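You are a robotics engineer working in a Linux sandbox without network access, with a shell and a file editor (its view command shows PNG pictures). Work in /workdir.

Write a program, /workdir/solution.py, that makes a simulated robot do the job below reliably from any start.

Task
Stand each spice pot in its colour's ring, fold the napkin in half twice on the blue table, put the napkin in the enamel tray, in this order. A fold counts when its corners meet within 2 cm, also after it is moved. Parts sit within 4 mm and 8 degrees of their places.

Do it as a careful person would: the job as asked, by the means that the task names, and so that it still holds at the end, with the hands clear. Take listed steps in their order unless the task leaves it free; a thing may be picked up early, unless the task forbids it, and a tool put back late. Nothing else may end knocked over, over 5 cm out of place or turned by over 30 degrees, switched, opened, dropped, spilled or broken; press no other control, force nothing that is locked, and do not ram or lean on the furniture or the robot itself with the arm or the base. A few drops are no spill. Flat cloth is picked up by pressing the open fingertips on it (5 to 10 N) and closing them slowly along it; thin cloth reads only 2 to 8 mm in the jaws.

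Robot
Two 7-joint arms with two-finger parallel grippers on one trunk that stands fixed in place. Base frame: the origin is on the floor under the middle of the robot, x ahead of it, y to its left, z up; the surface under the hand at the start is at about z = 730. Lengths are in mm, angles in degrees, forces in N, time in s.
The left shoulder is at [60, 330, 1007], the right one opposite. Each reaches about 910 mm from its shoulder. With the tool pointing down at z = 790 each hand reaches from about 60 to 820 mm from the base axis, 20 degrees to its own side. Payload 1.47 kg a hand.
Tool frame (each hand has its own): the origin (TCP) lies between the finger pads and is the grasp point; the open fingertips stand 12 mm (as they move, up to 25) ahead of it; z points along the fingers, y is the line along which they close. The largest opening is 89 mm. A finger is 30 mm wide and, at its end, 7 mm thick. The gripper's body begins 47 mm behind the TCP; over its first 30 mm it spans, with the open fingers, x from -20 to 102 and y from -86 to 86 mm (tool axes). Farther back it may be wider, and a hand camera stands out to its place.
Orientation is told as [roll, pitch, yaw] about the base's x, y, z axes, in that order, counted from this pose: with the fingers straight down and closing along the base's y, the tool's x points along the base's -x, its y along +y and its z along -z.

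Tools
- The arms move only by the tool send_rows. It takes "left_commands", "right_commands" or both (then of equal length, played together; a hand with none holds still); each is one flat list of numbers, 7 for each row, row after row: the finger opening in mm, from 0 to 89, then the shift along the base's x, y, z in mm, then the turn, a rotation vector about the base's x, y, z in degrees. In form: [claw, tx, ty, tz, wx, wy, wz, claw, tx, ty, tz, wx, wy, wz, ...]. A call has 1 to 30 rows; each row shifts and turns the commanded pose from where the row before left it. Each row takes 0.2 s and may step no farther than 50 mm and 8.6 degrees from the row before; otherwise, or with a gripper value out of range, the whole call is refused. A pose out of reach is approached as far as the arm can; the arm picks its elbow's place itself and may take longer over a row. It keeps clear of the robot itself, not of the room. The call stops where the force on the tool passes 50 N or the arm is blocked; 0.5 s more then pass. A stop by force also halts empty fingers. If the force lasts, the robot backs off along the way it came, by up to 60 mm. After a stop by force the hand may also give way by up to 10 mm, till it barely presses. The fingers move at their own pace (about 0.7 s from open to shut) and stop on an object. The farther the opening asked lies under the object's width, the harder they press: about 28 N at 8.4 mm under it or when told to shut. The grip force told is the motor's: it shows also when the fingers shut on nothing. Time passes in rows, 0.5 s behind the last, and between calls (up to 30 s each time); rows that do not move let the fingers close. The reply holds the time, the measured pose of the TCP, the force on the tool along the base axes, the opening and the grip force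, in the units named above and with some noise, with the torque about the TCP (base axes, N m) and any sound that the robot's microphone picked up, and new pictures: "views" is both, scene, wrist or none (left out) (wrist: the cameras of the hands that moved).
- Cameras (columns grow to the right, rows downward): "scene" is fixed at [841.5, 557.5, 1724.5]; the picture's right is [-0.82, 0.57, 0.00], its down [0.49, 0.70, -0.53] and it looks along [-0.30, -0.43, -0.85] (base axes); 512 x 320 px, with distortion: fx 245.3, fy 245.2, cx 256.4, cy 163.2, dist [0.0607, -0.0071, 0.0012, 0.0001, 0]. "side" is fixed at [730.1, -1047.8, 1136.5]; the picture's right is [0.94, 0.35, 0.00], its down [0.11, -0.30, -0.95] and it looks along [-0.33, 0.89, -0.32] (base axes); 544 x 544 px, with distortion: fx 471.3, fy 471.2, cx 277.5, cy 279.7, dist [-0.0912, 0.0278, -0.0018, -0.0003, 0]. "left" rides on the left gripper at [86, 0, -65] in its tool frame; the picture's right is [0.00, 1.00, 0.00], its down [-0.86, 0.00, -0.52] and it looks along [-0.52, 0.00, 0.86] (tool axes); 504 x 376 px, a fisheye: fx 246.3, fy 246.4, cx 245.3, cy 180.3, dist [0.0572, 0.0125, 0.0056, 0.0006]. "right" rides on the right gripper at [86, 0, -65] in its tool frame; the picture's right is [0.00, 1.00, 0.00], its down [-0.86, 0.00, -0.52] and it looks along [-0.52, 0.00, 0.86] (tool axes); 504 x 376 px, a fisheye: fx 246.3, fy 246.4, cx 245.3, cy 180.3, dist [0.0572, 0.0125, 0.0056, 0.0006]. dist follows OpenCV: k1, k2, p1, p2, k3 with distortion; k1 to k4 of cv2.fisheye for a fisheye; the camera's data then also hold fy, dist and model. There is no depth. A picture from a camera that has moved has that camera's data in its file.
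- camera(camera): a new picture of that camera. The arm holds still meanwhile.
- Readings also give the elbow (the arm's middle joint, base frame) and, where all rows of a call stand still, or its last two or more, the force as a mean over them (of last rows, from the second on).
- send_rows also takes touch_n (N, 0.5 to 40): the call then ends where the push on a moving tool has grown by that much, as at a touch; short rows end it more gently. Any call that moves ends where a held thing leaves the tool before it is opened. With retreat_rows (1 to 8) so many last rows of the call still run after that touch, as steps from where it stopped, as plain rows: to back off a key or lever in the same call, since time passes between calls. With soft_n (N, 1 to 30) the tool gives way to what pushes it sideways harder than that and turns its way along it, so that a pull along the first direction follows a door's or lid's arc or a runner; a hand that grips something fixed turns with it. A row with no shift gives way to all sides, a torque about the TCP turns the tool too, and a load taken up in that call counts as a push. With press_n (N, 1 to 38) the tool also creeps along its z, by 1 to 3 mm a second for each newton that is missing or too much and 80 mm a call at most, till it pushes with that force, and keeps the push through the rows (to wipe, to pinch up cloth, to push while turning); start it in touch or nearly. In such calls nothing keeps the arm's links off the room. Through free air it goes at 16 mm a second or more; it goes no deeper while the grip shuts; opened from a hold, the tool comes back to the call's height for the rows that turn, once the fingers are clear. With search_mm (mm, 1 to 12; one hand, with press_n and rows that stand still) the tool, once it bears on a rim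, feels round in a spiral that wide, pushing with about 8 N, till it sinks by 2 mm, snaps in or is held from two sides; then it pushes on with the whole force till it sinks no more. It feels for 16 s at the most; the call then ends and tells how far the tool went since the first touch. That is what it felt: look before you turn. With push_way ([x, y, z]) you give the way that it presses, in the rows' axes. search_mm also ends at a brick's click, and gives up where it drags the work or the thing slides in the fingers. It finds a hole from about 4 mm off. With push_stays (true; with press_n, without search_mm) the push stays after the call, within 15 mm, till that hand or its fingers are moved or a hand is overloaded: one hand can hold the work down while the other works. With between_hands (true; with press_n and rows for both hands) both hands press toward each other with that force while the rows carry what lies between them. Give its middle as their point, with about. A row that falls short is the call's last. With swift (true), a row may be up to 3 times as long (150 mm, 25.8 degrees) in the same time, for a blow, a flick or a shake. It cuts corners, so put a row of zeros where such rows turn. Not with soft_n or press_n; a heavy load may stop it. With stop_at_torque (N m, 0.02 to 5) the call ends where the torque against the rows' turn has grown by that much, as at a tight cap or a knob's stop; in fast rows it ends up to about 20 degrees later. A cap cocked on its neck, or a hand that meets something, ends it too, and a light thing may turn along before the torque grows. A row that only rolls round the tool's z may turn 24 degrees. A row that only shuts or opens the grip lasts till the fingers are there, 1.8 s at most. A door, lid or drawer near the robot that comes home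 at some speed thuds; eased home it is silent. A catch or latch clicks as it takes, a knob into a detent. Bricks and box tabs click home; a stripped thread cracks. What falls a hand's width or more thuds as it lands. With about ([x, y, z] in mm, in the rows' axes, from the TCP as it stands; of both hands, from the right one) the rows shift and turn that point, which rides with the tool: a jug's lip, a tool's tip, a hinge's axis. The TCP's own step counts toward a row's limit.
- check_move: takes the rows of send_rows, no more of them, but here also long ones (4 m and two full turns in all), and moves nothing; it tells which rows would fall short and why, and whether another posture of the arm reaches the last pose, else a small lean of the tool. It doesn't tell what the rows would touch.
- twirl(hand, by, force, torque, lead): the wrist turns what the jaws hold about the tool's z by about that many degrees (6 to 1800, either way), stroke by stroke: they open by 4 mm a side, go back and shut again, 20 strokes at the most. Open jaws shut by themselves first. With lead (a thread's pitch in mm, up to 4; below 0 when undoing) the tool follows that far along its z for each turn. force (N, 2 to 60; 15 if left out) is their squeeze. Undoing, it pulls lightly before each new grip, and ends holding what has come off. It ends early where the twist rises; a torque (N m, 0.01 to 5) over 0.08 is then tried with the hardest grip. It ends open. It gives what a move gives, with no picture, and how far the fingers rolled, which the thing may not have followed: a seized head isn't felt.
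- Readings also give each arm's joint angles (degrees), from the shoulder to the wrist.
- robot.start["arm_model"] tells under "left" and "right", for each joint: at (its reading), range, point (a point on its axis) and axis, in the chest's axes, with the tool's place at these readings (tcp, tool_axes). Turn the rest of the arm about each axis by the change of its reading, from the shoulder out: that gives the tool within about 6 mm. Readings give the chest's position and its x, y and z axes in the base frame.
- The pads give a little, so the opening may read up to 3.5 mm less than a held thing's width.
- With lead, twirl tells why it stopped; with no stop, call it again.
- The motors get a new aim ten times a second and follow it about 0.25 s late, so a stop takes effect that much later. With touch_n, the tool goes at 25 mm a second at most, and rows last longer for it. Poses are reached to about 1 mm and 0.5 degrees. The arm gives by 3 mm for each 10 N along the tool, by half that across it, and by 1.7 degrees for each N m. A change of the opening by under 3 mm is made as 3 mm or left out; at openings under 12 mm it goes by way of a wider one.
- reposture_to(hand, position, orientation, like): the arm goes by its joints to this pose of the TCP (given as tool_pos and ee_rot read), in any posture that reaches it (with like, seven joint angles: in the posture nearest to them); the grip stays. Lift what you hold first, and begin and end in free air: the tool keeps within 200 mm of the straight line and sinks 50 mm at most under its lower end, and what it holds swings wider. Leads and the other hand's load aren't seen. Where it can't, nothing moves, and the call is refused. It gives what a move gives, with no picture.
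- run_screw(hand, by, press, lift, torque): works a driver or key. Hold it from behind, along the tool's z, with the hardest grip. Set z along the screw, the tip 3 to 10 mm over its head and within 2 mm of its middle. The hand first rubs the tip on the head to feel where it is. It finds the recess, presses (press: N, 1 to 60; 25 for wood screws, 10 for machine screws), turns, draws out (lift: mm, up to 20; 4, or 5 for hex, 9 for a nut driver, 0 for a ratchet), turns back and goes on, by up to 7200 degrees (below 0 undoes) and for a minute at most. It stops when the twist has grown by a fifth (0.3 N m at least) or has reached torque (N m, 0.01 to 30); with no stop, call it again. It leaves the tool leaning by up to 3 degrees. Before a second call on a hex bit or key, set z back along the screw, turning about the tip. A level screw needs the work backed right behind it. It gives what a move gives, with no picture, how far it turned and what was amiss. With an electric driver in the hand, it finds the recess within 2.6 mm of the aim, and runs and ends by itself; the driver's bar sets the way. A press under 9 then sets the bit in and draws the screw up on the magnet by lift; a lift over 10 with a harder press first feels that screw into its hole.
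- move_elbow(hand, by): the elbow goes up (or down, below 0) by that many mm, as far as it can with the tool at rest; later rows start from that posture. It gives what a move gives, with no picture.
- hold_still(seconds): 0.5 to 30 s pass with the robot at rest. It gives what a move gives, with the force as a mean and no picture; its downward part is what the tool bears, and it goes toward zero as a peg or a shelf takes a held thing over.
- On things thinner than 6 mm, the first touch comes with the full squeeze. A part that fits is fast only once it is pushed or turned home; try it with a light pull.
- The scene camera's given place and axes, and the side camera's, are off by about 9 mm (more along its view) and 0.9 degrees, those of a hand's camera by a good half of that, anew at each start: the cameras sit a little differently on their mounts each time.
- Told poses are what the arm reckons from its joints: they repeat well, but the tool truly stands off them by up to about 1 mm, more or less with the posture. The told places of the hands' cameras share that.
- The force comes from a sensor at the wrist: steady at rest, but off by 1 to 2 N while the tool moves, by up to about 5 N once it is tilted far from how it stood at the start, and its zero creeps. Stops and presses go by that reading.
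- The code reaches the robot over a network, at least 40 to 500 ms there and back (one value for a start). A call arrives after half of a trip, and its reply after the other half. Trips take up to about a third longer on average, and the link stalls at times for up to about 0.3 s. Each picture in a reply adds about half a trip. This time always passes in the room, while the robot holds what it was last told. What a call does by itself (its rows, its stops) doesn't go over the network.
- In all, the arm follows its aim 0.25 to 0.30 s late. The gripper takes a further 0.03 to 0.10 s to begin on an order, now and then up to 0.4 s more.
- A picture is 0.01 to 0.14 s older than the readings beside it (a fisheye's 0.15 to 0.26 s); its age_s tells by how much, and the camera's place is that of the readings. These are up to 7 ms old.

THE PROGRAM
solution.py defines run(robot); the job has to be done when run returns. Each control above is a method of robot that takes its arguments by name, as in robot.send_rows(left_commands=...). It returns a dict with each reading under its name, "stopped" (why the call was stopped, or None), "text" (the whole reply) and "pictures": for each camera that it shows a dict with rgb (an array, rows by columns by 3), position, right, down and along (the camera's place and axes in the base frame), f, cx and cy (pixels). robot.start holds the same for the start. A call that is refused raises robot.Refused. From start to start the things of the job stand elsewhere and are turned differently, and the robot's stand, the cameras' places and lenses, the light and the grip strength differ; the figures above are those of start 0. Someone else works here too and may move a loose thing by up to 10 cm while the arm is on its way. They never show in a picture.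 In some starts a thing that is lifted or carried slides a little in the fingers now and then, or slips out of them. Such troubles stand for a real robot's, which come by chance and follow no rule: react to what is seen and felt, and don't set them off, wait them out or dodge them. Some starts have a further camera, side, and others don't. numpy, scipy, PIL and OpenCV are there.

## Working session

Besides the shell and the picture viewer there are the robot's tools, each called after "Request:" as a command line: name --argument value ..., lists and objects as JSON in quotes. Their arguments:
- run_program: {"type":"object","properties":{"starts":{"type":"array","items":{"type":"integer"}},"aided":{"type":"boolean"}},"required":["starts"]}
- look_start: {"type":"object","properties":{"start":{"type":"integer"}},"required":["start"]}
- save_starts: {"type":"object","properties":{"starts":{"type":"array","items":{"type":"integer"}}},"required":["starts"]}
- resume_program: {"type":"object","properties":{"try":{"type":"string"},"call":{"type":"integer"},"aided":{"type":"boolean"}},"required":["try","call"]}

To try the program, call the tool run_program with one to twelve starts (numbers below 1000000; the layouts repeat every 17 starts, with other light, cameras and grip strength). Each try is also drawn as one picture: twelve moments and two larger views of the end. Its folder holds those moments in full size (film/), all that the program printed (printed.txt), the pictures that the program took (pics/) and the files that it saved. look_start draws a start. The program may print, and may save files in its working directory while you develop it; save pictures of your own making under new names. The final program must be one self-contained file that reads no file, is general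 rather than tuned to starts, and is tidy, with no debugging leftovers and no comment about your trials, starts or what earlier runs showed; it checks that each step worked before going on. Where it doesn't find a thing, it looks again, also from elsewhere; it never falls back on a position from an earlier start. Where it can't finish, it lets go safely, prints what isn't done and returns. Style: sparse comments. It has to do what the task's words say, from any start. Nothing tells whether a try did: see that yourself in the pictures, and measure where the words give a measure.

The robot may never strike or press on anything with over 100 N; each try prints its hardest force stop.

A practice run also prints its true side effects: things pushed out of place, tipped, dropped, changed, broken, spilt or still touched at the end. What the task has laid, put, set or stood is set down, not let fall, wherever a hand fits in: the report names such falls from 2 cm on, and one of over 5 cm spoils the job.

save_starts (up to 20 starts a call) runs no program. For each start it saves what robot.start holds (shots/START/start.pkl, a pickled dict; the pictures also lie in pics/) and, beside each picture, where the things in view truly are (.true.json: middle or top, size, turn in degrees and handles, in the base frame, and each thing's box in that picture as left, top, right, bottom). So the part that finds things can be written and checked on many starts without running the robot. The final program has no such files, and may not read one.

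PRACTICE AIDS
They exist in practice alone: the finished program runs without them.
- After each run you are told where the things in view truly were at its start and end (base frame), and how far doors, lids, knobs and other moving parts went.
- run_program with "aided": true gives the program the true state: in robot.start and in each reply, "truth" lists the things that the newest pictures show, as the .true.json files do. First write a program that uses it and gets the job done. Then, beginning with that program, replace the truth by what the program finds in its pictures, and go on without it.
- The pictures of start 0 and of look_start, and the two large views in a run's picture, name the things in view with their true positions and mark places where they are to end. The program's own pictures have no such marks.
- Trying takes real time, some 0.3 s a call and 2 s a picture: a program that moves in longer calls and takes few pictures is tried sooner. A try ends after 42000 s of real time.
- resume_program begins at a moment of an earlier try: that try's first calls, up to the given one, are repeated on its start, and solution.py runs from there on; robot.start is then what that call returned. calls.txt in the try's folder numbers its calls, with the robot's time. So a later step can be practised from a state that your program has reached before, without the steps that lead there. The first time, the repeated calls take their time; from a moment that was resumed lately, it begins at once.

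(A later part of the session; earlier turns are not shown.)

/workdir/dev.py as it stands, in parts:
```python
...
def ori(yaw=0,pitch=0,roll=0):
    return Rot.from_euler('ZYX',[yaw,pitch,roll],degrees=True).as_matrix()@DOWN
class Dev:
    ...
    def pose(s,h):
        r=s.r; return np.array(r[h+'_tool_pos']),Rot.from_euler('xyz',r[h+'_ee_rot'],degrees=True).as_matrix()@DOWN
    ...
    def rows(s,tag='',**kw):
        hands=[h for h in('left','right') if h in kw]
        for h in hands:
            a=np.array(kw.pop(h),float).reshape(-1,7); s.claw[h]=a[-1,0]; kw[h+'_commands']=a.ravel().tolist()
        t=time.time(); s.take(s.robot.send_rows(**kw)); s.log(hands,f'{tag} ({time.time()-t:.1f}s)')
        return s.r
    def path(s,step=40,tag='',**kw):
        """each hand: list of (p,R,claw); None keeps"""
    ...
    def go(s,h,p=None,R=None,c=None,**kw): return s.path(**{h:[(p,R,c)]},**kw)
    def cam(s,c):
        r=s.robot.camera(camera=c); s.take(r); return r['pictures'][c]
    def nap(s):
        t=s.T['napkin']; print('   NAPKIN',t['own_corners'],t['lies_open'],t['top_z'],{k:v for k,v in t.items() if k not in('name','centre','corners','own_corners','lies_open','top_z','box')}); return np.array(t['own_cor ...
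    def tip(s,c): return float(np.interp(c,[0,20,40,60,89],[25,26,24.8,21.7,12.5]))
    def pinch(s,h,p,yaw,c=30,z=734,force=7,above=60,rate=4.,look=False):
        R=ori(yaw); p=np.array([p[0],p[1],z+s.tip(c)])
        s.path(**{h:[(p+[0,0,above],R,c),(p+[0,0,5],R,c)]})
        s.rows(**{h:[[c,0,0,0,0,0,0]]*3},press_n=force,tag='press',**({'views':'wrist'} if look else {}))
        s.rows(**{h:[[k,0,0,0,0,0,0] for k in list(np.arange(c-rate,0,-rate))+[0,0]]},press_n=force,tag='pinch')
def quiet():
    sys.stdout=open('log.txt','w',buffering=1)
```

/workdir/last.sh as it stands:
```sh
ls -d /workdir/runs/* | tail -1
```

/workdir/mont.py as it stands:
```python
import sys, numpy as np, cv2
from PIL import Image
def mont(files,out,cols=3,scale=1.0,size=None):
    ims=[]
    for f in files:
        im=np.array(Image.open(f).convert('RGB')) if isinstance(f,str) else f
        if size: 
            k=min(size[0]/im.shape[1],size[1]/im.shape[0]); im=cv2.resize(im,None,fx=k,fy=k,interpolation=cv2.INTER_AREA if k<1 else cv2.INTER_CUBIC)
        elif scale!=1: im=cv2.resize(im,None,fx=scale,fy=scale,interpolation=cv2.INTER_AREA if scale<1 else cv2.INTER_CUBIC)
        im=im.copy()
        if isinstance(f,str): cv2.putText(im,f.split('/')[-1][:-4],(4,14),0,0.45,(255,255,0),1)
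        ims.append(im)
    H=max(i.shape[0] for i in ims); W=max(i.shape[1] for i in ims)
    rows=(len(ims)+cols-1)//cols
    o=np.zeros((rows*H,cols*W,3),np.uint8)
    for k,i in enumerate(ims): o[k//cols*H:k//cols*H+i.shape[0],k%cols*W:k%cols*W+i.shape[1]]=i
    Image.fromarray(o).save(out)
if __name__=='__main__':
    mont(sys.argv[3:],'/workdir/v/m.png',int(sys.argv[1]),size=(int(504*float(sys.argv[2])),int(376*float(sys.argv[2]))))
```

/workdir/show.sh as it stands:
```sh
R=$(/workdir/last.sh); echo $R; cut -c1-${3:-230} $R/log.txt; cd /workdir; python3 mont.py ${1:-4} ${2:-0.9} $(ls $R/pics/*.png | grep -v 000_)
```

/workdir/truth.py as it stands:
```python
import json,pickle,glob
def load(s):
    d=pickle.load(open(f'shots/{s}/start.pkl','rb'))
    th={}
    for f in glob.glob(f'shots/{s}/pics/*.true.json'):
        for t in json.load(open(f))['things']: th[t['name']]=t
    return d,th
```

View /workdir/v/m.png

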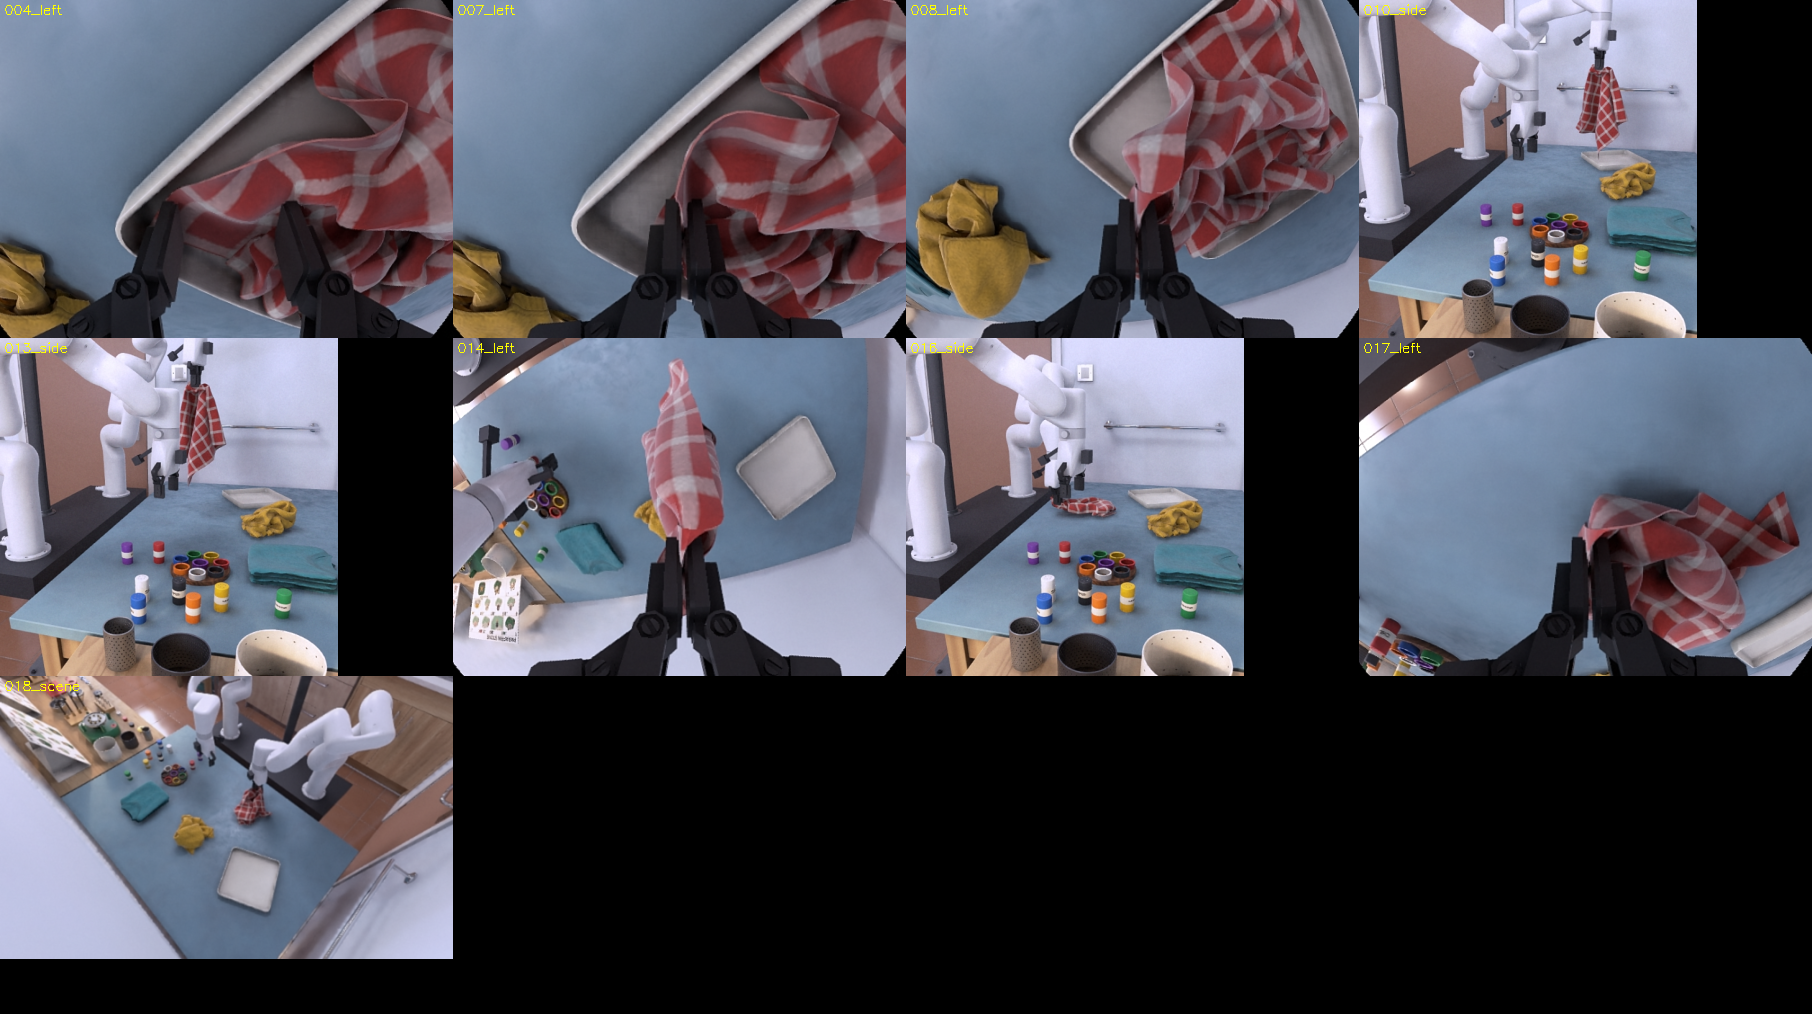

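```bash
cd /workdir; cat > kin.py <<'E'
import numpy as np
from scipy.spatial.transform import Rotation as Rot
class Kin:
    def __init__(s,m,chest):
        s.at=np.radians(m['at']); s.rng=np.radians(m['range']); s.pt=np.array(m['point'])+chest; s.ax=np.array(m['axis']); s.ax/=np.linalg.norm(s.ax,axis=1)[:,None]
        s.tcp=np.array(m['tcp'])+chest; s.R=np.array(m['tool_axes']).T
    def fk(s,q):
        R=np.eye(3); t=np.zeros(3); P=[];A=[]
        for i in range(7):
            P.append(R@s.pt[i]+t); A.append(R@s.ax[i])
            Q=Rot.from_rotvec(A[-1]*(q[i]-s.at[i])).as_matrix()
            t=Q@(t-P[-1])+P[-1]; R=Q@R
        return R@s.tcp+t,R@s.R,np.array(P),np.array(A)
    def ik(s,p,R,q,it=60):
        q=q.copy()
        for _ in range(it):
            x,Rx,P,A=s.fk(q)
            e=np.r_[p-x,200*Rot.from_matrix(R@Rx.T).as_rotvec()]
            if np.linalg.norm(e)<0.3: break
            J=np.vstack([np.cross(A,x-P).T,200*A.T])
            dq=J.T@np.linalg.solve(J@J.T+100*np.eye(6),e); dq*=min(1,0.3/np.abs(dq).max())
            q=np.clip(q+dq,s.rng[:,0],s.rng[:,1])
        return q,np.linalg.norm(e)
E
cat > t1.py <<'E'
from truth import load; from kin import *; from dev import ori
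d,th=load(5)
K={h:Kin(d['arm_model'][h],np.array([0,0,1007.])) for h in('left','right')}
k=K['left']; 
print(k.fk(np.radians([20.8, 18.6, -14.3, 97.3, 6.8, 84.7, -175.5]))[0])
print(np.round(k.fk(np.zeros(7))[2]),np.round(k.fk(np.zeros(7))[3],2),k.fk(np.zeros(7))[:2])
print(np.round(K['right'].fk(np.zeros(7))[2]),np.round(K['right'].fk(np.zeros(7))[3],2),K['right'].fk(np.zeros(7))[:2])
for z in(755,850,950,1050,1150,1250):
  for tilt in (0,15,30):
    q=np.radians([0,0,0,120,0,60,-90]); ok=[]
    for r in range(150,950,10):
        R=Rot.from_euler('y',-tilt,degrees=True).as_matrix()@ori(90)
        q,e=k.ik(np.array([60+r,330,z]),R,q)
        if e<1: ok.append(r)
    print(z,tilt,ok[0],ok[-1])
E
python3 t1.py
cat > t2.py <<'E'
from truth import load
import numpy as np, cv2
from scipy import ndimage as ni
res=5
def grid():
    xs=np.arange(100,1100,res); ys=np.arange(-900,800,res); return np.meshgrid(xs,ys,indexing='ij')
X,Y=grid()
def occ(th,tray=True):
    tb=th['blue table']['top']; o=np.array(tb[:2])-[640,-5]
    free=(abs(X-tb[0])<430)&(abs(Y-tb[1])<640)
    t=th['linen tray']; a=np.radians(t['yaw']); dx,dy=X-t['top'][0],Y-t['top'][1]
    if tray: free&=~((abs(dx*np.cos(a)+dy*np.sin(a))<120)&(abs(-dx*np.sin(a)+dy*np.cos(a))<120))
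    c=th['spice stand']['centre']; free&=np.hypot(X-c[0],Y-c[1])>77
    m=np.zeros(X.shape,np.uint8); cv2.fillPoly(m,[np.array([[(c[1]+o[1]+900)/res,(c[0]+o[0]-100)/res] for c in [[789,97],[631,75],[660,-90],[694,-109],[829,-14]]]).astype(np.int32)],1); free&=m==0
    free&=~((abs(X-789-o[0])<110)&(abs(Y+319-o[1])<120))
    return free
if __name__=='__main__':
  for s in range(17):
    d,th=load(s); out=[]
    for tray in (True,False):
        D=ni.distance_transform_edt(occ(th,tray))*res-ni.distance_transform_edt(~occ(th,tray))*res
        best=(-999,)
        for ang in range(-45,46,5):
            a=np.radians(ang); u=np.array([np.cos(a),np.sin(a)]); v=np.array([-u[1],u[0]])
            cl=np.full(X.shape,1e3)
            for i in np.linspace(-150,150,11):
                for j in np.linspace(-150,150,11):
                    o=(i*u+j*v)/res; cl=np.minimum(cl,np.roll(D,(-int(round(o[0])),-int(round(o[1]))),(0,1)))
            ok=np.ones(X.shape,bool)
            for i in(-130,130):
                for j,sy in((130,330),(-130,-330)):
                    o=i*u+j*v; ok&=np.hypot(X+o[0]-60,Y+o[1]-sy)<700
            cl[~ok]=-999; k=np.unravel_index(cl.argmax(),cl.shape)
            if cl[k]>best[0]: best=(round(cl[k]),int(X[k]),int(Y[k]),ang)
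        out.append(best)
    print(s,out)
E
python3 t2.py
```

```text
[524.3 248.4 934.2]
[[  60.  330. 1007.]
 [  60.  330. 1007.]
 [  60.  330. 1300.]
 [ 112.  330. 1300.]
 [  35.  330. 1643.]
 [  35.  330. 1643.]
 [ -41.  330. 1739.]] [[ 0.  0. -1.]
 [-0.  1.  0.]
 [-0. -0. -1.]
 [ 0.  1. -0.]
 [ 0.  0. -1.]
 [ 0.  1.  0.]
 [-0.  0. -1.]] (array([ -40.9,  330. , 1889.2]), array([[-1., -0.,  0.],
       [ 0., -1., -0.],
       [ 0., -0.,  1.]]))
[[  60. -330. 1007.]
 [  60. -330. 1007.]
 [  60. -330. 1300.]
 [ 112. -330. 1300.]
 [  35. -330. 1642.]
 [  35. -330. 1642.]
 [ -41. -330. 1740.]] [[ 0.  0.  1.]
 [ 0.  1.  0.]
 [ 0. -0.  1.]
 [-0.  1.  0.]
 [-0. -0.  1.]
 [-0.  1.  0.]
 [-0. -0.  1.]] (array([ -41.2, -330.1, 1889.3]), array([[-1.,  0., -0.],
       [-0., -1., -0.],
       [-0., -0.,  1.]]))
755 0 200 720
0 [(30, 390, 85, 0), (96, 520, 310, -45)]
1 [(-34, 375, -415, 20), (100, 520, 270, -45)]
2 [(-25, 400, -110, -35), (125, 490, 205, 0)]
3 [(35, 395, 75, 0), (83, 505, 335, -40)]
4 [(27, 415, 65, 5), (100, 520, 270, -45)]
5 [(60, 420, -20, 0), (83, 505, 335, -40)]
6 [(55, 415, -40, 0), (100, 520, 270, -45)]
7 [(18, 470, 135, -20), (75, 545, 310, -40)]
8 [(60, 420, -25, 0), (110, 470, 240, 0)]
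9 [(51, 455, -350, 20), (83, 505, 335, -40)]
10 [(-20, 385, -405, 20), (83, 505, 335, -40)]
11 [(60, 470, -90, 0), (100, 570, 270, -45)]
12 [(60, 520, 30, 0), (60, 520, 30, 0)]
13 [(30, 455, -10, -5), (90, 560, 310, -40)]
14 [(5, 430, 310, -5), (95, 565, 210, -45)]
15 [(60, 520, -105, 0), (70, 580, 225, -25)]
16 [(15, 375, -10, 0), (100, 520, 270, -45)]Traceback (most recent call last):
  File "/workdir/t1.py", line 15, in <module>
    print(z,tilt,ok[0],ok[-1])
                 ~~^^^
IndexError: list index out of range
```

```bash
cd /workdir; cat runs/005_start5/calls.txt | tr '\n' ';'; cat > solution.py <<'E'
import sys; sys.path.insert(0,'/workdir')
from dev import *
def run(robot):
    quiet(); d=Dev(robot); h='left'
    d.path(left=[([400,290,1140],ori(5))],right=[([330,-150,1000],ori(0))]); d.nap()
    d.path(left=[([400,250,1090],),([400,130,1000],),([400,-20,840],),([400,-100,775],)],step=30); d.nap()
    d.cam('scene')
    d.go(h,[400,-105,760],c=0); d.go(h,c=50); d.go(h,[400,-110,800]);  d.go(h,[300,50,1000],views='wrist'); d.nap()
E
```

```text
1 1.6 s send_rows;2 5.4 s send_rows;3 6.6 s send_rows;4 12.3 s send_rows;5 12.3 s camera;6 13.6 s send_rows;7 15.9 s send_rows;8 15.9 s camera;9 17.8 s send_rows;10 17.9 s camera;11 18.0 s camera;12 21.6 s send_rows;13 21.7 s camera;14 21.8 s camera;15 21.9 s camera;
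```

Request:
resume_program --try "005_start5" --call 11 --aided true

```text
start 5: the program ran to its end; ended at 30 s after 7 calls; force stops 0; side effects: none; picture: runs/006_start5/film.png
truly, at the start (base frame, mm): spice stand middle [548.0, -306.0, 743.0], turned -89.0 degrees; salt pot middle [447.0, -472.0, 758.0], turned 93.0 degrees; pepper pot middle [526.0, -462.0, 758.0], turned -37.0 degrees; chilli pot middle [431.0, -278.0, 758.0], turned -115.0 degrees; turmeric pot middle [618.0, -467.0, 758.0], turned 65.0 degrees; coriander pot middle [743.0, -465.0, 758.0], turned -32.0 degrees; cumin pot middle [463.0, -546.0, 758.0], turned -77.0 degrees; ginger pot middle [567.0, -519.0, 758.0], turned -179.0 degrees; cloves pot middle [350.0, -302.0, 758.0], turned 116.0 degrees; napkin middle [679.0, 411.0, 749.0], its own corners [[565.0, 458.0, 735.0], [634.0, 261.0, 735.0], [787.0, 335.0, 735.0], [718.0, 545.0, 735.0]], 39% lying open; blue table top [640.0, 45.0, 730.0], turned -90.0 degrees; linen tray top [681.0, 411.0, 734.0], turned -64.0 degrees; folded teal t-shirt middle [778.0, -262.0, 761.0], turned -89.0 degrees; folded teal t-shirt middle [789.0, -269.0, 740.0], turned -91.0 degrees
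truly, at the end (base frame, mm): spice stand middle [548.0, -306.0, 743.0], turned -89.0 degrees; salt pot middle [447.0, -472.0, 758.0], turned 93.0 degrees; pepper pot middle [526.0, -462.0, 758.0], turned -37.0 degrees; chilli pot middle [431.0, -278.0, 758.0], turned -115.0 degrees; turmeric pot middle [618.0, -467.0, 758.0], turned 65.0 degrees; coriander pot middle [743.0, -465.0, 758.0], turned -32.0 degrees; cumin pot middle [463.0, -546.0, 758.0], turned -77.0 degrees; ginger pot middle [567.0, -519.0, 758.0], turned -179.0 degrees; cloves pot middle [350.0, -302.0, 758.0], turned 116.0 degrees; napkin middle [404.0, 37.0, 747.0], its own corners [[289.0, 92.0, 731.0], [401.0, -137.0, 731.0], [485.0, 54.0, 731.0], [398.0, 201.0, 732.0]], 37% lying open; blue table top [640.0, 45.0, 730.0], turned -90.0 degrees; linen tray top [681.0, 411.0, 734.0], turned -64.0 degrees; yellow t-shirt middle [730.0, 53.0, 763.0], its own corners (two of the hem, then the upper outer ends) [[677.0, -26.0, 732.0], [657.0, 149.0, 735.0], [725.0, 120.0, 731.0], [733.0, 31.0, 731.0]], the middle of its top edge [747.0, 117.0, 732.0], 18% lying open; folded teal t-shirt middle [778.0, -262.0, 761.0], turned -89.0 degrees; folded teal t-shirt middle [789.0, -269.0, 740.0], turned -91.0 degrees
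```

```bash
cd /workdir; ./show.sh 4 1.0; ls $(./last.sh)/pics/*.png
```

```text
/workdir/runs/006_start5
 (6.3s) t 19.8  | left [400.4, 290.6, 1140.1] [0.1, -0.1, 5.3] F[0.1, -0.1, -0.5] gap 2.4 g17.5 | right [330.0, -149.4, 1000.3] [0.1, -0.5, 0.0] F[0.1, -0.1, 0.0] gap 88.9 g0.1
   NAPKIN [[290.0, 291.0, 864.0], [410.0, 285.0, 1100.0], [470.0, 297.0, 919.0], [408.0, 285.0, 764.0]] 0.12 1137.0 {}
 (20.6s) t 24.8  | left [400.4, -100.5, 775.2] [0.0, -0.2, 5.2] F[-0.3, 0.3, -0.1] gap 2.4 g18.1
   NAPKIN [[290.0, 92.0, 731.0], [409.0, -106.0, 734.0], [485.0, 55.0, 731.0], [403.0, 206.0, 731.0]] 0.36 802.0 {}
 (3.6s) t 25.8  | left [400.9, -105.9, 762.6] [-0.1, -0.2, 5.2] F[0.5, 0.1, 4.9] gap 2.4 g18.4
 (7.4s) t 27.9  | left [400.8, -106.2, 763.8] [0.1, -0.1, 5.2] F[-0.1, 0.1, -0.1] gap 50.4 g0.1
 (2.0s) t 28.7  | left [399.3, -109.0, 796.4] [0.0, -0.2, 5.2] F[-0.1, 0.0, -0.4] gap 50.4 g0.1
 (1.7s) t 29.5  | left [398.0, -106.7, 798.7] [0.1, -0.1, 5.2] F[-0.1, -0.2, -0.1] gap 50.4 g0.0
     > left hand out of reach, approached as far as the arm can: row 1 (row 1: the arm would meet the other arm; short by 36.0 mm and 0.0 degrees)
   NAPKIN [[289.0, 92.0, 731.0], [401.0, -137.0, 731.0], [485.0, 54.0, 731.0], [398.0, 201.0, 732.0]] 0.37 792.0 {}
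/workdir/runs/006_start5/pics/015_left.png
/workdir/runs/006_start5/pics/019_scene.png
/workdir/runs/006_start5/pics/023_left.png
```

View /workdir/v/m.png

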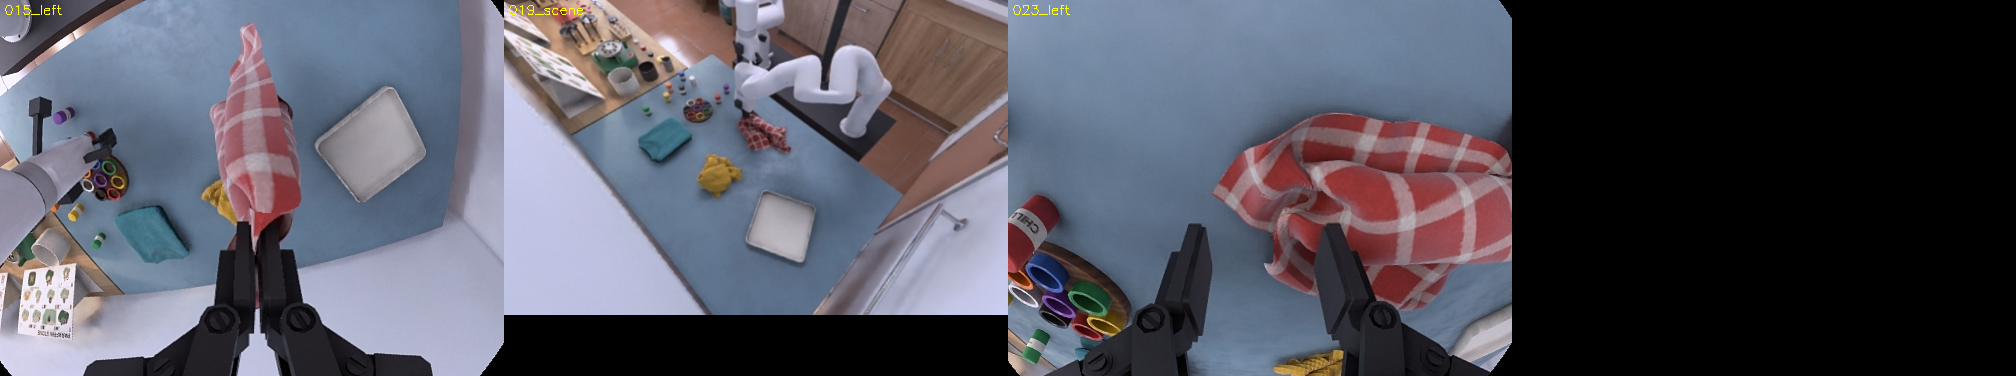

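```bash
cd /workdir; cat >> dev.py <<'E'
def yaw_of(v): return float(np.degrees(np.arctan2(v[1],v[0])))
def unit(v): v=np.array(v,float); return v/np.linalg.norm(v)
E
cat > solution.py <<'E'
import sys; sys.path.insert(0,'/workdir')
from dev import *
def run(robot):
    quiet(); d=Dev(robot); h='left'
    d.go('right',[330,-380,1000])
    d.go(h,[340,40,950],ori(5),views='wrist'); C=d.nap()
    d.go(h,[380,200,950],ori(30))
    # right: corner 1, left: corner 0
    d.pinch('right',[401,-137+45],0,c=44,z=731,look=True)
    d.pinch('left',[289+22,92-25],40,c=40,z=731,look=True)
    d.nap()
    d.path(left=[([380,100,900],ori(20)),([400,110,1100],ori(0))],right=[([400,-90,900],),([400,-90,1100],ori(0))],views='wrist'); d.nap()
    d.rows(left=[[0,0,3,0,0,0,0]]*20,right=[[0,0,-3,0,0,0,0]]*20,touch_n=2,tag='stretch'); d.nap()
    d.cam('scene')
E
```

```text
(no output)
```

Request:
resume_program --try "006_start5" --call 18 --aided true

```text
start 5: the program ran to its end; ended at 61 s after 12 calls; force stops 0; side effects: napkin is still touched; picture: runs/007_start5/film.png
truly, at the start (base frame, mm): spice stand middle [548.0, -306.0, 743.0], turned -89.0 degrees; salt pot middle [447.0, -472.0, 758.0], turned 93.0 degrees; pepper pot middle [526.0, -462.0, 758.0], turned -37.0 degrees; chilli pot middle [431.0, -278.0, 758.0], turned -115.0 degrees; turmeric pot middle [618.0, -467.0, 758.0], turned 65.0 degrees; coriander pot middle [743.0, -465.0, 758.0], turned -32.0 degrees; cumin pot middle [463.0, -546.0, 758.0], turned -77.0 degrees; ginger pot middle [567.0, -519.0, 758.0], turned -179.0 degrees; cloves pot middle [350.0, -302.0, 758.0], turned 116.0 degrees; napkin middle [679.0, 411.0, 749.0], its own corners [[565.0, 458.0, 735.0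], [634.0, 261.0, 735.0], [787.0, 335.0, 735.0], [718.0, 545.0, 735.0]], 39% lying open; blue table top [640.0, 45.0, 730.0], turned -90.0 degrees; linen tray top [681.0, 411.0, 734.0], turned -64.0 degrees; folded teal t-shirt middle [778.0, -262.0, 761.0], turned -89.0 degrees; folded teal t-shirt middle [789.0, -269.0, 740.0], turned -91.0 degrees
truly, at the end (base frame, mm): spice stand middle [548.0, -306.0, 743.0], turned -89.0 degrees; salt pot middle [447.0, -472.0, 758.0], turned 93.0 degrees; pepper pot middle [526.0, -462.0, 758.0], turned -37.0 degrees; chilli pot middle [431.0, -278.0, 758.0], turned -115.0 degrees; turmeric pot middle [618.0, -467.0, 758.0], turned 65.0 degrees; coriander pot middle [743.0, -465.0, 758.0], turned -32.0 degrees; cumin pot middle [463.0, -546.0, 758.0], turned -77.0 degrees; ginger pot middle [567.0, -519.0, 758.0], turned -179.0 degrees; cloves pot middle [350.0, -302.0, 758.0], turned 116.0 degrees; napkin middle [421.0, -31.0, 979.0], its own corners [[375.0, 138.0, 1073.0], [393.0, -139.0, 1045.0], [465.0, -122.0, 899.0], [419.0, 49.0, 774.0]], 20% lying open; blue table top [640.0, 45.0, 730.0], turned -90.0 degrees; linen tray top [681.0, 411.0, 734.0], turned -64.0 degrees
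```

```bash
cd /workdir; ./show.sh 4 1.0
```

```text
/workdir/runs/007_start5
 (1.1s) t 31.4  | right [329.3, -380.2, 999.6] [0.2, -0.1, 0.0] F[-0.1, -0.1, 0.2] gap 88.9 g0.2
 (1.6s) t 33.2  | left [339.6, 39.4, 950.6] [-0.2, 0.1, 5.2] F[0.0, -0.1, 0.2] gap 50.4 g0.0
   NAPKIN [[289.0, 92.0, 731.0], [401.0, -137.0, 731.0], [485.0, 54.0, 731.0], [398.0, 201.0, 732.0]] 0.37 792.0 {}
 (1.0s) t 34.8  | left [379.9, 200.5, 949.4] [-0.2, 0.1, 30.0] F[-0.3, 0.3, 0.0] gap 50.4 g0.0
 (2.7s) t 37.6  | right [402.1, -92.3, 760.2] [-0.1, 0.1, 0.0] F[-0.1, -0.1, -0.1] gap 43.6 g0.1
press (4.5s) t 39.0  | right [402.2, -91.6, 755.0] [0.1, 0.0, 0.0] F[-1.0, -0.7, 7.8] gap 44.0 g0.9
pinch (15.1s) t 43.6  | right [403.1, -91.5, 758.5] [0.2, 0.0, 0.1] F[-0.5, -2.3, 9.4] gap 9.9 g24.0
 (7.6s) t 46.0  | left [310.9, 67.0, 761.4] [0.2, 0.0, 39.7] F[0.0, 0.0, -0.1] gap 40.5 g0.0
press (5.9s) t 47.2  | left [311.9, 66.2, 755.6] [0.1, -0.2, 39.7] F[-1.0, 1.3, 7.7] gap 40.7 g1.0
pinch (40.5s) t 55.0  | left [312.1, 65.4, 756.4] [0.1, -0.3, 39.8] F[-0.5, 1.0, 6.5] gap 3.5 g5.1
   NAPKIN [[296.0, 56.0, 730.0], [403.0, -126.0, 731.0], [485.0, 54.0, 731.0], [396.0, 201.0, 731.0]] 0.38 776.0 {}
 (13.4s) t 57.9  | left [399.0, 112.1, 1097.2] [0.2, 0.4, 0.2] F[-0.1, -0.1, -0.5] gap 1.5 g28.1 | right [398.3, -91.0, 1096.4] [0.0, -0.1, 0.0] F[0.2, -0.2, -0.1] gap 3.3 g6.6
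   NAPKIN [[375.0, 112.0, 1074.0], [396.0, -112.0, 1046.0], [469.0, -98.0, 902.0], [421.0, 53.0, 773.0]] 0.2 1097.0 {}
stretch (12.5s) t 60.7 stopped in row 11 (left hand): the force on the tool changed by as much as  | left [399.2, 138.1, 1096.5] [0.1, 0.4, 0.3] F[-0.1, -1.1, -0.3] gap 1.5 g28.1 | right [398.3, -118.0, 1096.1] [0.0, 0.0, -0.1] F[
   NAPKIN [[375.0, 138.0, 1073.0], [393.0, -139.0, 1045.0], [460.0, -124.0, 900.0], [419.0, 49.0, 774.0]] 0.2 1097.0 {}
```

View /workdir/v/m.png

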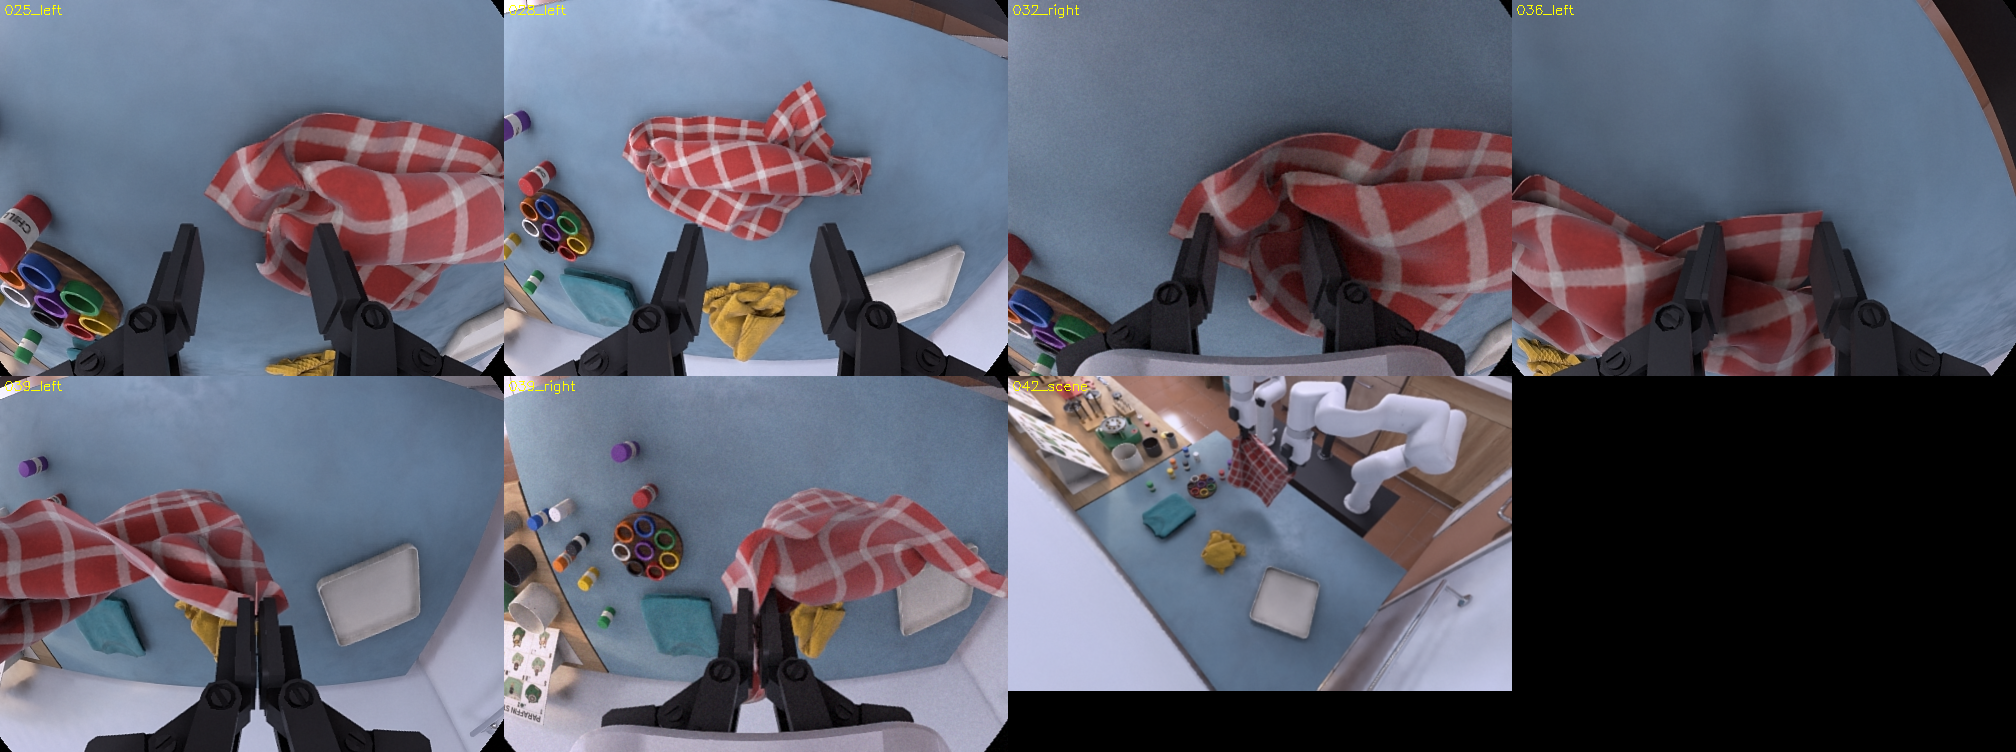

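```bash
cd /workdir; tail -2 runs/007_start5/calls.txt; cat > solution.py <<'E'
import sys; sys.path.insert(0,'/workdir')
from dev import *
def run(robot):
    quiet(); d=Dev(robot)
    def both(pts,w=125,y=40,**kw): d.path(left=[([x,y+w,z],) for x,z in pts],right=[([x,y-w,z],) for x,z in pts],**kw)
    both([(600,1100)]); d.nap()
    both([(560,1060),(480,990),(330,820),(270,765)],step=30); d.nap()
    d.rows(left=[[50,0,0,0,0,0,0]]*2,right=[[50,0,0,0,0,0,0]]*2)
    both([(265,850)]); 
    d.path(left=[([340,200,980],)],right=[([340,-120,980],)],views='wrist'); d.nap()
E
```

```text
29 60.7 s send_rows
30 60.8 s camera
```

Request:
resume_program --try "007_start5" --call 30 --aided true

```text
start 5: the program ran to its end; ended at 73 s after 5 calls; force stops 0; side effects: none; picture: runs/008_start5/film.png
truly, at the start (base frame, mm): spice stand middle [548.0, -306.0, 743.0], turned -89.0 degrees; salt pot middle [447.0, -472.0, 758.0], turned 93.0 degrees; pepper pot middle [526.0, -462.0, 758.0], turned -37.0 degrees; chilli pot middle [431.0, -278.0, 758.0], turned -115.0 degrees; turmeric pot middle [618.0, -467.0, 758.0], turned 65.0 degrees; coriander pot middle [743.0, -465.0, 758.0], turned -32.0 degrees; cumin pot middle [463.0, -546.0, 758.0], turned -77.0 degrees; ginger pot middle [567.0, -519.0, 758.0], turned -179.0 degrees; cloves pot middle [350.0, -302.0, 758.0], turned 116.0 degrees; napkin middle [679.0, 411.0, 749.0], its own corners [[565.0, 458.0, 735.0], [634.0, 261.0, 735.0], [787.0, 335.0, 735.0], [718.0, 545.0, 735.0]], 39% lying open; blue table top [640.0, 45.0, 730.0], turned -90.0 degrees; linen tray top [681.0, 411.0, 734.0], turned -64.0 degrees; folded teal t-shirt middle [778.0, -262.0, 761.0], turned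 -89.0 degrees; folded teal t-shirt middle [789.0, -269.0, 740.0], turned -91.0 degrees
truly, at the end (base frame, mm): spice stand middle [548.0, -306.0, 743.0], turned -89.0 degrees; salt pot middle [447.0, -472.0, 758.0], turned 93.0 degrees; pepper pot middle [526.0, -462.0, 758.0], turned -37.0 degrees; chilli pot middle [431.0, -278.0, 758.0], turned -115.0 degrees; turmeric pot middle [618.0, -467.0, 758.0], turned 65.0 degrees; coriander pot middle [743.0, -465.0, 758.0], turned -32.0 degrees; cumin pot middle [463.0, -546.0, 758.0], turned -77.0 degrees; ginger pot middle [567.0, -519.0, 758.0], turned -179.0 degrees; cloves pot middle [350.0, -302.0, 758.0], turned 116.0 degrees; napkin middle [365.0, -9.0, 735.0], its own corners [[239.0, 184.0, 731.0], [225.0, -126.0, 731.0], [482.0, -113.0, 731.0], [563.0, 90.0, 731.0]], 78% lying open; blue table top [640.0, 45.0, 730.0], turned -90.0 degrees; linen tray top [681.0, 411.0, 734.0], turned -64.0 degrees
```

```bash
cd /workdir; ./show.sh 4 1.0
```

```text
/workdir/runs/008_start5
 (12.7s) t 63.5  | left [599.9, 164.4, 1100.3] [0.1, 0.3, 0.3] F[0.0, -0.2, -0.5] gap 1.5 g27.6 | right [599.8, -84.1, 1101.3] [0.0, 0.0, 0.0] F[0.1, 0.0, -0.5] gap 3.3 g5.9
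   NAPKIN [[576.0, 164.0, 1076.0], [596.0, -100.0, 1048.0], [666.0, -90.0, 904.0], [631.0, 80.0, 778.0]] 0.21 1101.0 {}
 (19.4s) t 67.6  | left [269.0, 164.9, 766.5] [0.1, 0.4, 0.4] F[0.3, 0.0, 0.9] gap 1.5 g27.9 | right [269.2, -84.7, 766.4] [0.0, -0.1, 0.0] F[0.4, -0.4, 3.9] gap 3.3 g6.1
   NAPKIN [[245.0, 164.0, 743.0], [264.0, -115.0, 731.0], [482.0, -113.0, 731.0], [563.0, 90.0, 731.0]] 0.7 773.0 {}
 (8.1s) t 70.2  | left [269.7, 166.0, 765.8] [0.1, 0.4, 0.4] F[-0.1, 0.3, -0.3] gap 49.5 g0.1 | right [270.3, -84.6, 765.5] [0.0, -0.1, -0.1] F[0.2, 0.0, -0.1] gap 49.9 g0.1
 (2.1s) t 71.4  | left [264.9, 165.0, 849.6] [0.0, 0.3, 0.3] F[0.0, 0.1, -0.4] gap 49.5 g0.1 | right [265.5, -86.0, 849.8] [0.2, -0.2, 0.0] F[0.1, -0.2, -0.1] gap 49.9 g0.0
 (1.7s) t 72.9  | left [340.8, 199.9, 981.3] [0.0, 0.4, 0.3] F[0.0, 0.2, -0.3] gap 49.5 g0.1 | right [339.3, -120.1, 979.8] [0.1, -0.1, 0.0] F[0.1, 0.3, -0.2] gap 49.9 g0.1
   NAPKIN [[239.0, 184.0, 731.0], [225.0, -126.0, 731.0], [482.0, -113.0, 731.0], [563.0, 90.0, 731.0]] 0.78 763.0 {}
```

View /workdir/v/m.png

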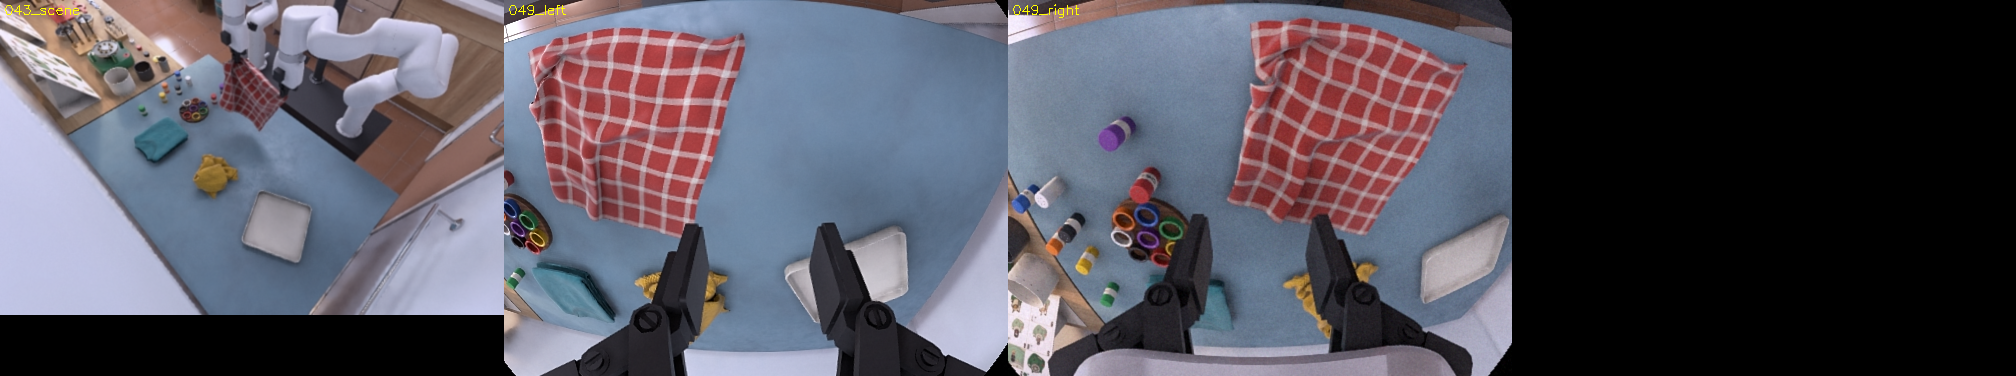

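```bash
cd /workdir; cat >> dev.py <<'E'
def pinch2(d,G,c=36,z=731,force=7,rate=4.,look=False,above=50):
    """G: hand -> (centre xy, yaw, drift direction xy or zeros)"""
    W={}
    for h,(p,yaw,u) in G.items():
        R=ori(yaw); p=np.array([p[0],p[1],z+d.tip(c)]); W[h]=[(p+[0,0,above],R,c),(p+[0,0,3],R,c)]
    d.path(**W)
    d.rows(**{h:[[c,0,0,0,0,0,0]]*3 for h in G},press_n=force,tag='press',**({'views':'wrist'} if look else {}))
    ks=list(np.arange(c-rate,0,-rate))
    d.rows(**{h:[[k,u[0]*rate/2,u[1]*rate/2,0,0,0,0] for k in ks]+[[0,0,0,0,0,0,0]]*2 for h,(p,yaw,u) in G.items()},press_n=force,tag='pinch',**({'views':'wrist'} if look else {}))
E
cat > solution.py <<'E'
import sys; sys.path.insert(0,'/workdir')
from dev import *
def run(robot):
    quiet(); d=Dev(robot); C=d.nap()[:,:2]
    aL=unit(C[0]-C[3]); bL=np.array([-aL[1],aL[0]]); 
    aR=unit([-1,0.05]); bR=-np.array([-aR[1],aR[0]])
    print(aL,bL,aR,bR)
    pinch2(d,{'left':(C[3]+20*aL+27*bL,yaw_of(-aL),bL),'right':(C[2]+20*aR+27*bR,yaw_of(-aR),bR)},look=True); d.nap()
    def both(pts,w=125,y=40,**kw): d.path(left=[([x,y+w,z],ori(0)) for x,z in pts],right=[([x,y-w,z],ori(0)) for x,z in pts],**kw)
    both([(480,850),(330,1050),(250,1120)],w=105)
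    d.rows(left=[[0,0,3,0,0,0,0]]*20,right=[[0,0,-3,0,0,0,0]]*20,touch_n=2,tag='stretch',views='wrist'); d.nap()
    w=(d.pose('left')[0][1]-d.pose('right')[0][1])/2-2
    both([(250,1075),(330,1000),(520,820),(585,762)],w=w,step=30); d.nap()
    d.rows(left=[[44,0,0,0,0,0,0]]*2,right=[[44,0,0,0,0,0,0]]*2)
    both([(585,850)],w=w); 
    d.path(left=[([340,200,980],)],right=[([340,-120,980],)],views='wrist'); d.nap()
E
```

```text
(no output)
```

Request:
resume_program --try "008_start5" --call 35 --aided true

```text
start 5: the program ran to its end; ended at 102 s after 9 calls; force stops 0; side effects: none; picture: runs/009_start5/film.png
truly, at the start (base frame, mm): spice stand middle [548.0, -306.0, 743.0], turned -89.0 degrees; salt pot middle [447.0, -472.0, 758.0], turned 93.0 degrees; pepper pot middle [526.0, -462.0, 758.0], turned -37.0 degrees; chilli pot middle [431.0, -278.0, 758.0], turned -115.0 degrees; turmeric pot middle [618.0, -467.0, 758.0], turned 65.0 degrees; coriander pot middle [743.0, -465.0, 758.0], turned -32.0 degrees; cumin pot middle [463.0, -546.0, 758.0], turned -77.0 degrees; ginger pot middle [567.0, -519.0, 758.0], turned -179.0 degrees; cloves pot middle [350.0, -302.0, 758.0], turned 116.0 degrees; napkin middle [679.0, 411.0, 749.0], its own corners [[565.0, 458.0, 735.0], [634.0, 261.0, 735.0], [787.0, 335.0, 735.0], [718.0, 545.0, 735.0]], 39% lying open; blue table top [640.0, 45.0, 730.0], turned -90.0 degrees; linen tray top [681.0, 411.0, 734.0], turned -64.0 degrees; folded teal t-shirt middle [778.0, -262.0, 761.0], turned -89.0 degrees; folded teal t-shirt middle [789.0, -269.0, 740.0], turned -91.0 degrees
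truly, at the end (base frame, mm): spice stand middle [548.0, -306.0, 743.0], turned -89.0 degrees; salt pot middle [447.0, -472.0, 758.0], turned 93.0 degrees; pepper pot middle [526.0, -462.0, 758.0], turned -37.0 degrees; chilli pot middle [431.0, -278.0, 758.0], turned -115.0 degrees; turmeric pot middle [618.0, -467.0, 758.0], turned 65.0 degrees; coriander pot middle [743.0, -465.0, 758.0], turned -32.0 degrees; cumin pot middle [463.0, -546.0, 758.0], turned -77.0 degrees; ginger pot middle [567.0, -519.0, 758.0], turned -179.0 degrees; cloves pot middle [350.0, -302.0, 758.0], turned 116.0 degrees; napkin middle [438.0, -130.0, 736.0], its own corners [[263.0, -198.0, 734.0], [287.0, -137.0, 731.0], [576.0, -103.0, 731.0], [478.0, -94.0, 731.0]], 38% lying open; blue table top [640.0, 45.0, 730.0], turned -90.0 degrees; linen tray top [681.0, 411.0, 734.0], turned -64.0 degrees
```

```bash
cd /workdir; ./show.sh 4 0.9
```

```text
/workdir/runs/009_start5
   NAPKIN [[239.0, 184.0, 731.0], [225.0, -126.0, 731.0], [482.0, -113.0, 731.0], [563.0, 90.0, 731.0]] 0.78 763.0 {}
[-1.   0.3] [-0.3 -1. ] [-1.  0.] [0. 1.]
 (3.0s) t 75.7  | left [535.2, 69.1, 758.2] [0.2, -0.1, -16.2] F[-0.1, 0.3, -0.4] gap 35.6 g0.1 | right [462.2, -85.3, 758.7] [-0.2, -0.1, -2.9] F[0.1, -0.1, -0.1] gap 36.1 g0.1
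press (3.8s) t 76.9  | left [536.0, 68.4, 756.2] [0.2, -0.3, -16.2] F[-1.4, 1.5, 8.3] gap 36.1 g1.1 | right [463.7, -84.4, 756.1] [-0.3, -0.2, -3.0] F[-2.1, -0.8, 8.6] gap 36.3 g1.4
pinch (26.3s) t 84.4  | left [532.4, 53.8, 756.5] [0.0, -0.5, -16.2] F[0.5, 1.8, 7.7] gap 2.4 g9.8 | right [465.5, -69.6, 756.4] [-0.1, -0.3, -3.3] F[-0.5, -1.1, 6.0] gap 3.3 g3.1
   NAPKIN [[269.0, 201.0, 731.0], [208.0, -119.0, 731.0], [488.0, -79.0, 730.0], [550.0, 72.0, 731.0]] 0.74 757.0 {}
 (10.4s) t 87.7 stopped in row 13 (left hand): the held thing left the tool; the commanded  | left [281.5, 145.6, 1086.4] [0.0, 0.2, -0.3] F[-0.4, 0.2, -0.8] gap 0.0 g0.0 | right [281.8, -64.8, 1087.7] [-0.1, 0.2, 0.2] F[0.1, -0.1
stretch (14.9s) t 92.4  | left [281.6, 205.6, 1085.9] [0.0, 0.3, -0.3] F[0.0, -0.1, -0.4] gap 0.0 g0.1 | right [281.8, -124.6, 1087.5] [-0.1, 0.2, 0.2] F[0.4, 0.0, -0.2] gap 2.0 g28.0
   NAPKIN [[273.0, -180.0, 731.0], [224.0, -116.0, 779.0], [333.0, -111.0, 971.0], [346.0, -109.0, 875.0]] 0.11 1074.0 {}
 (13.2s) t 96.7  | left [584.8, 203.1, 761.7] [-0.2, 0.0, 0.1] F[0.0, -0.1, -0.5] gap 0.0 g0.1 | right [586.2, -123.2, 762.9] [-0.1, 0.2, 0.2] F[-0.2, -0.5, 2.9] gap 2.0 g28.2
   NAPKIN [[263.0, -197.0, 734.0], [287.0, -137.0, 731.0], [575.0, -106.0, 730.0], [478.0, -94.0, 731.0]] 0.37 758.0 {}
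 (4.3s) t 98.1  | left [585.1, 203.2, 761.5] [-0.2, -0.1, 0.1] F[-0.3, 0.0, -0.6] gap 44.0 g0.1 | right [585.0, -122.9, 762.2] [0.0, 0.1, 0.2] F[0.0, -0.1, 0.4] gap 43.1 g0.1
 (2.7s) t 99.5  | left [584.8, 203.6, 851.3] [0.1, 0.0, 0.1] F[-0.1, -0.1, -0.8] gap 44.0 g0.1 | right [584.7, -123.6, 850.6] [0.0, -0.1, -0.3] F[0.1, -0.2, 0.3] gap 43.1 g0.2
 (2.1s) t 101.6  | left [340.1, 200.2, 978.5] [0.1, 0.1, 0.1] F[0.1, 0.2, -0.7] gap 44.0 g0.1 | right [339.6, -120.0, 979.5] [0.0, -0.2, -0.2] F[0.2, -0.1, 0.1] gap 43.1 g0.0
   NAPKIN [[263.0, -198.0, 734.0], [287.0, -137.0, 731.0], [576.0, -103.0, 731.0], [478.0, -94.0, 731.0]] 0.38 760.0 {}
```

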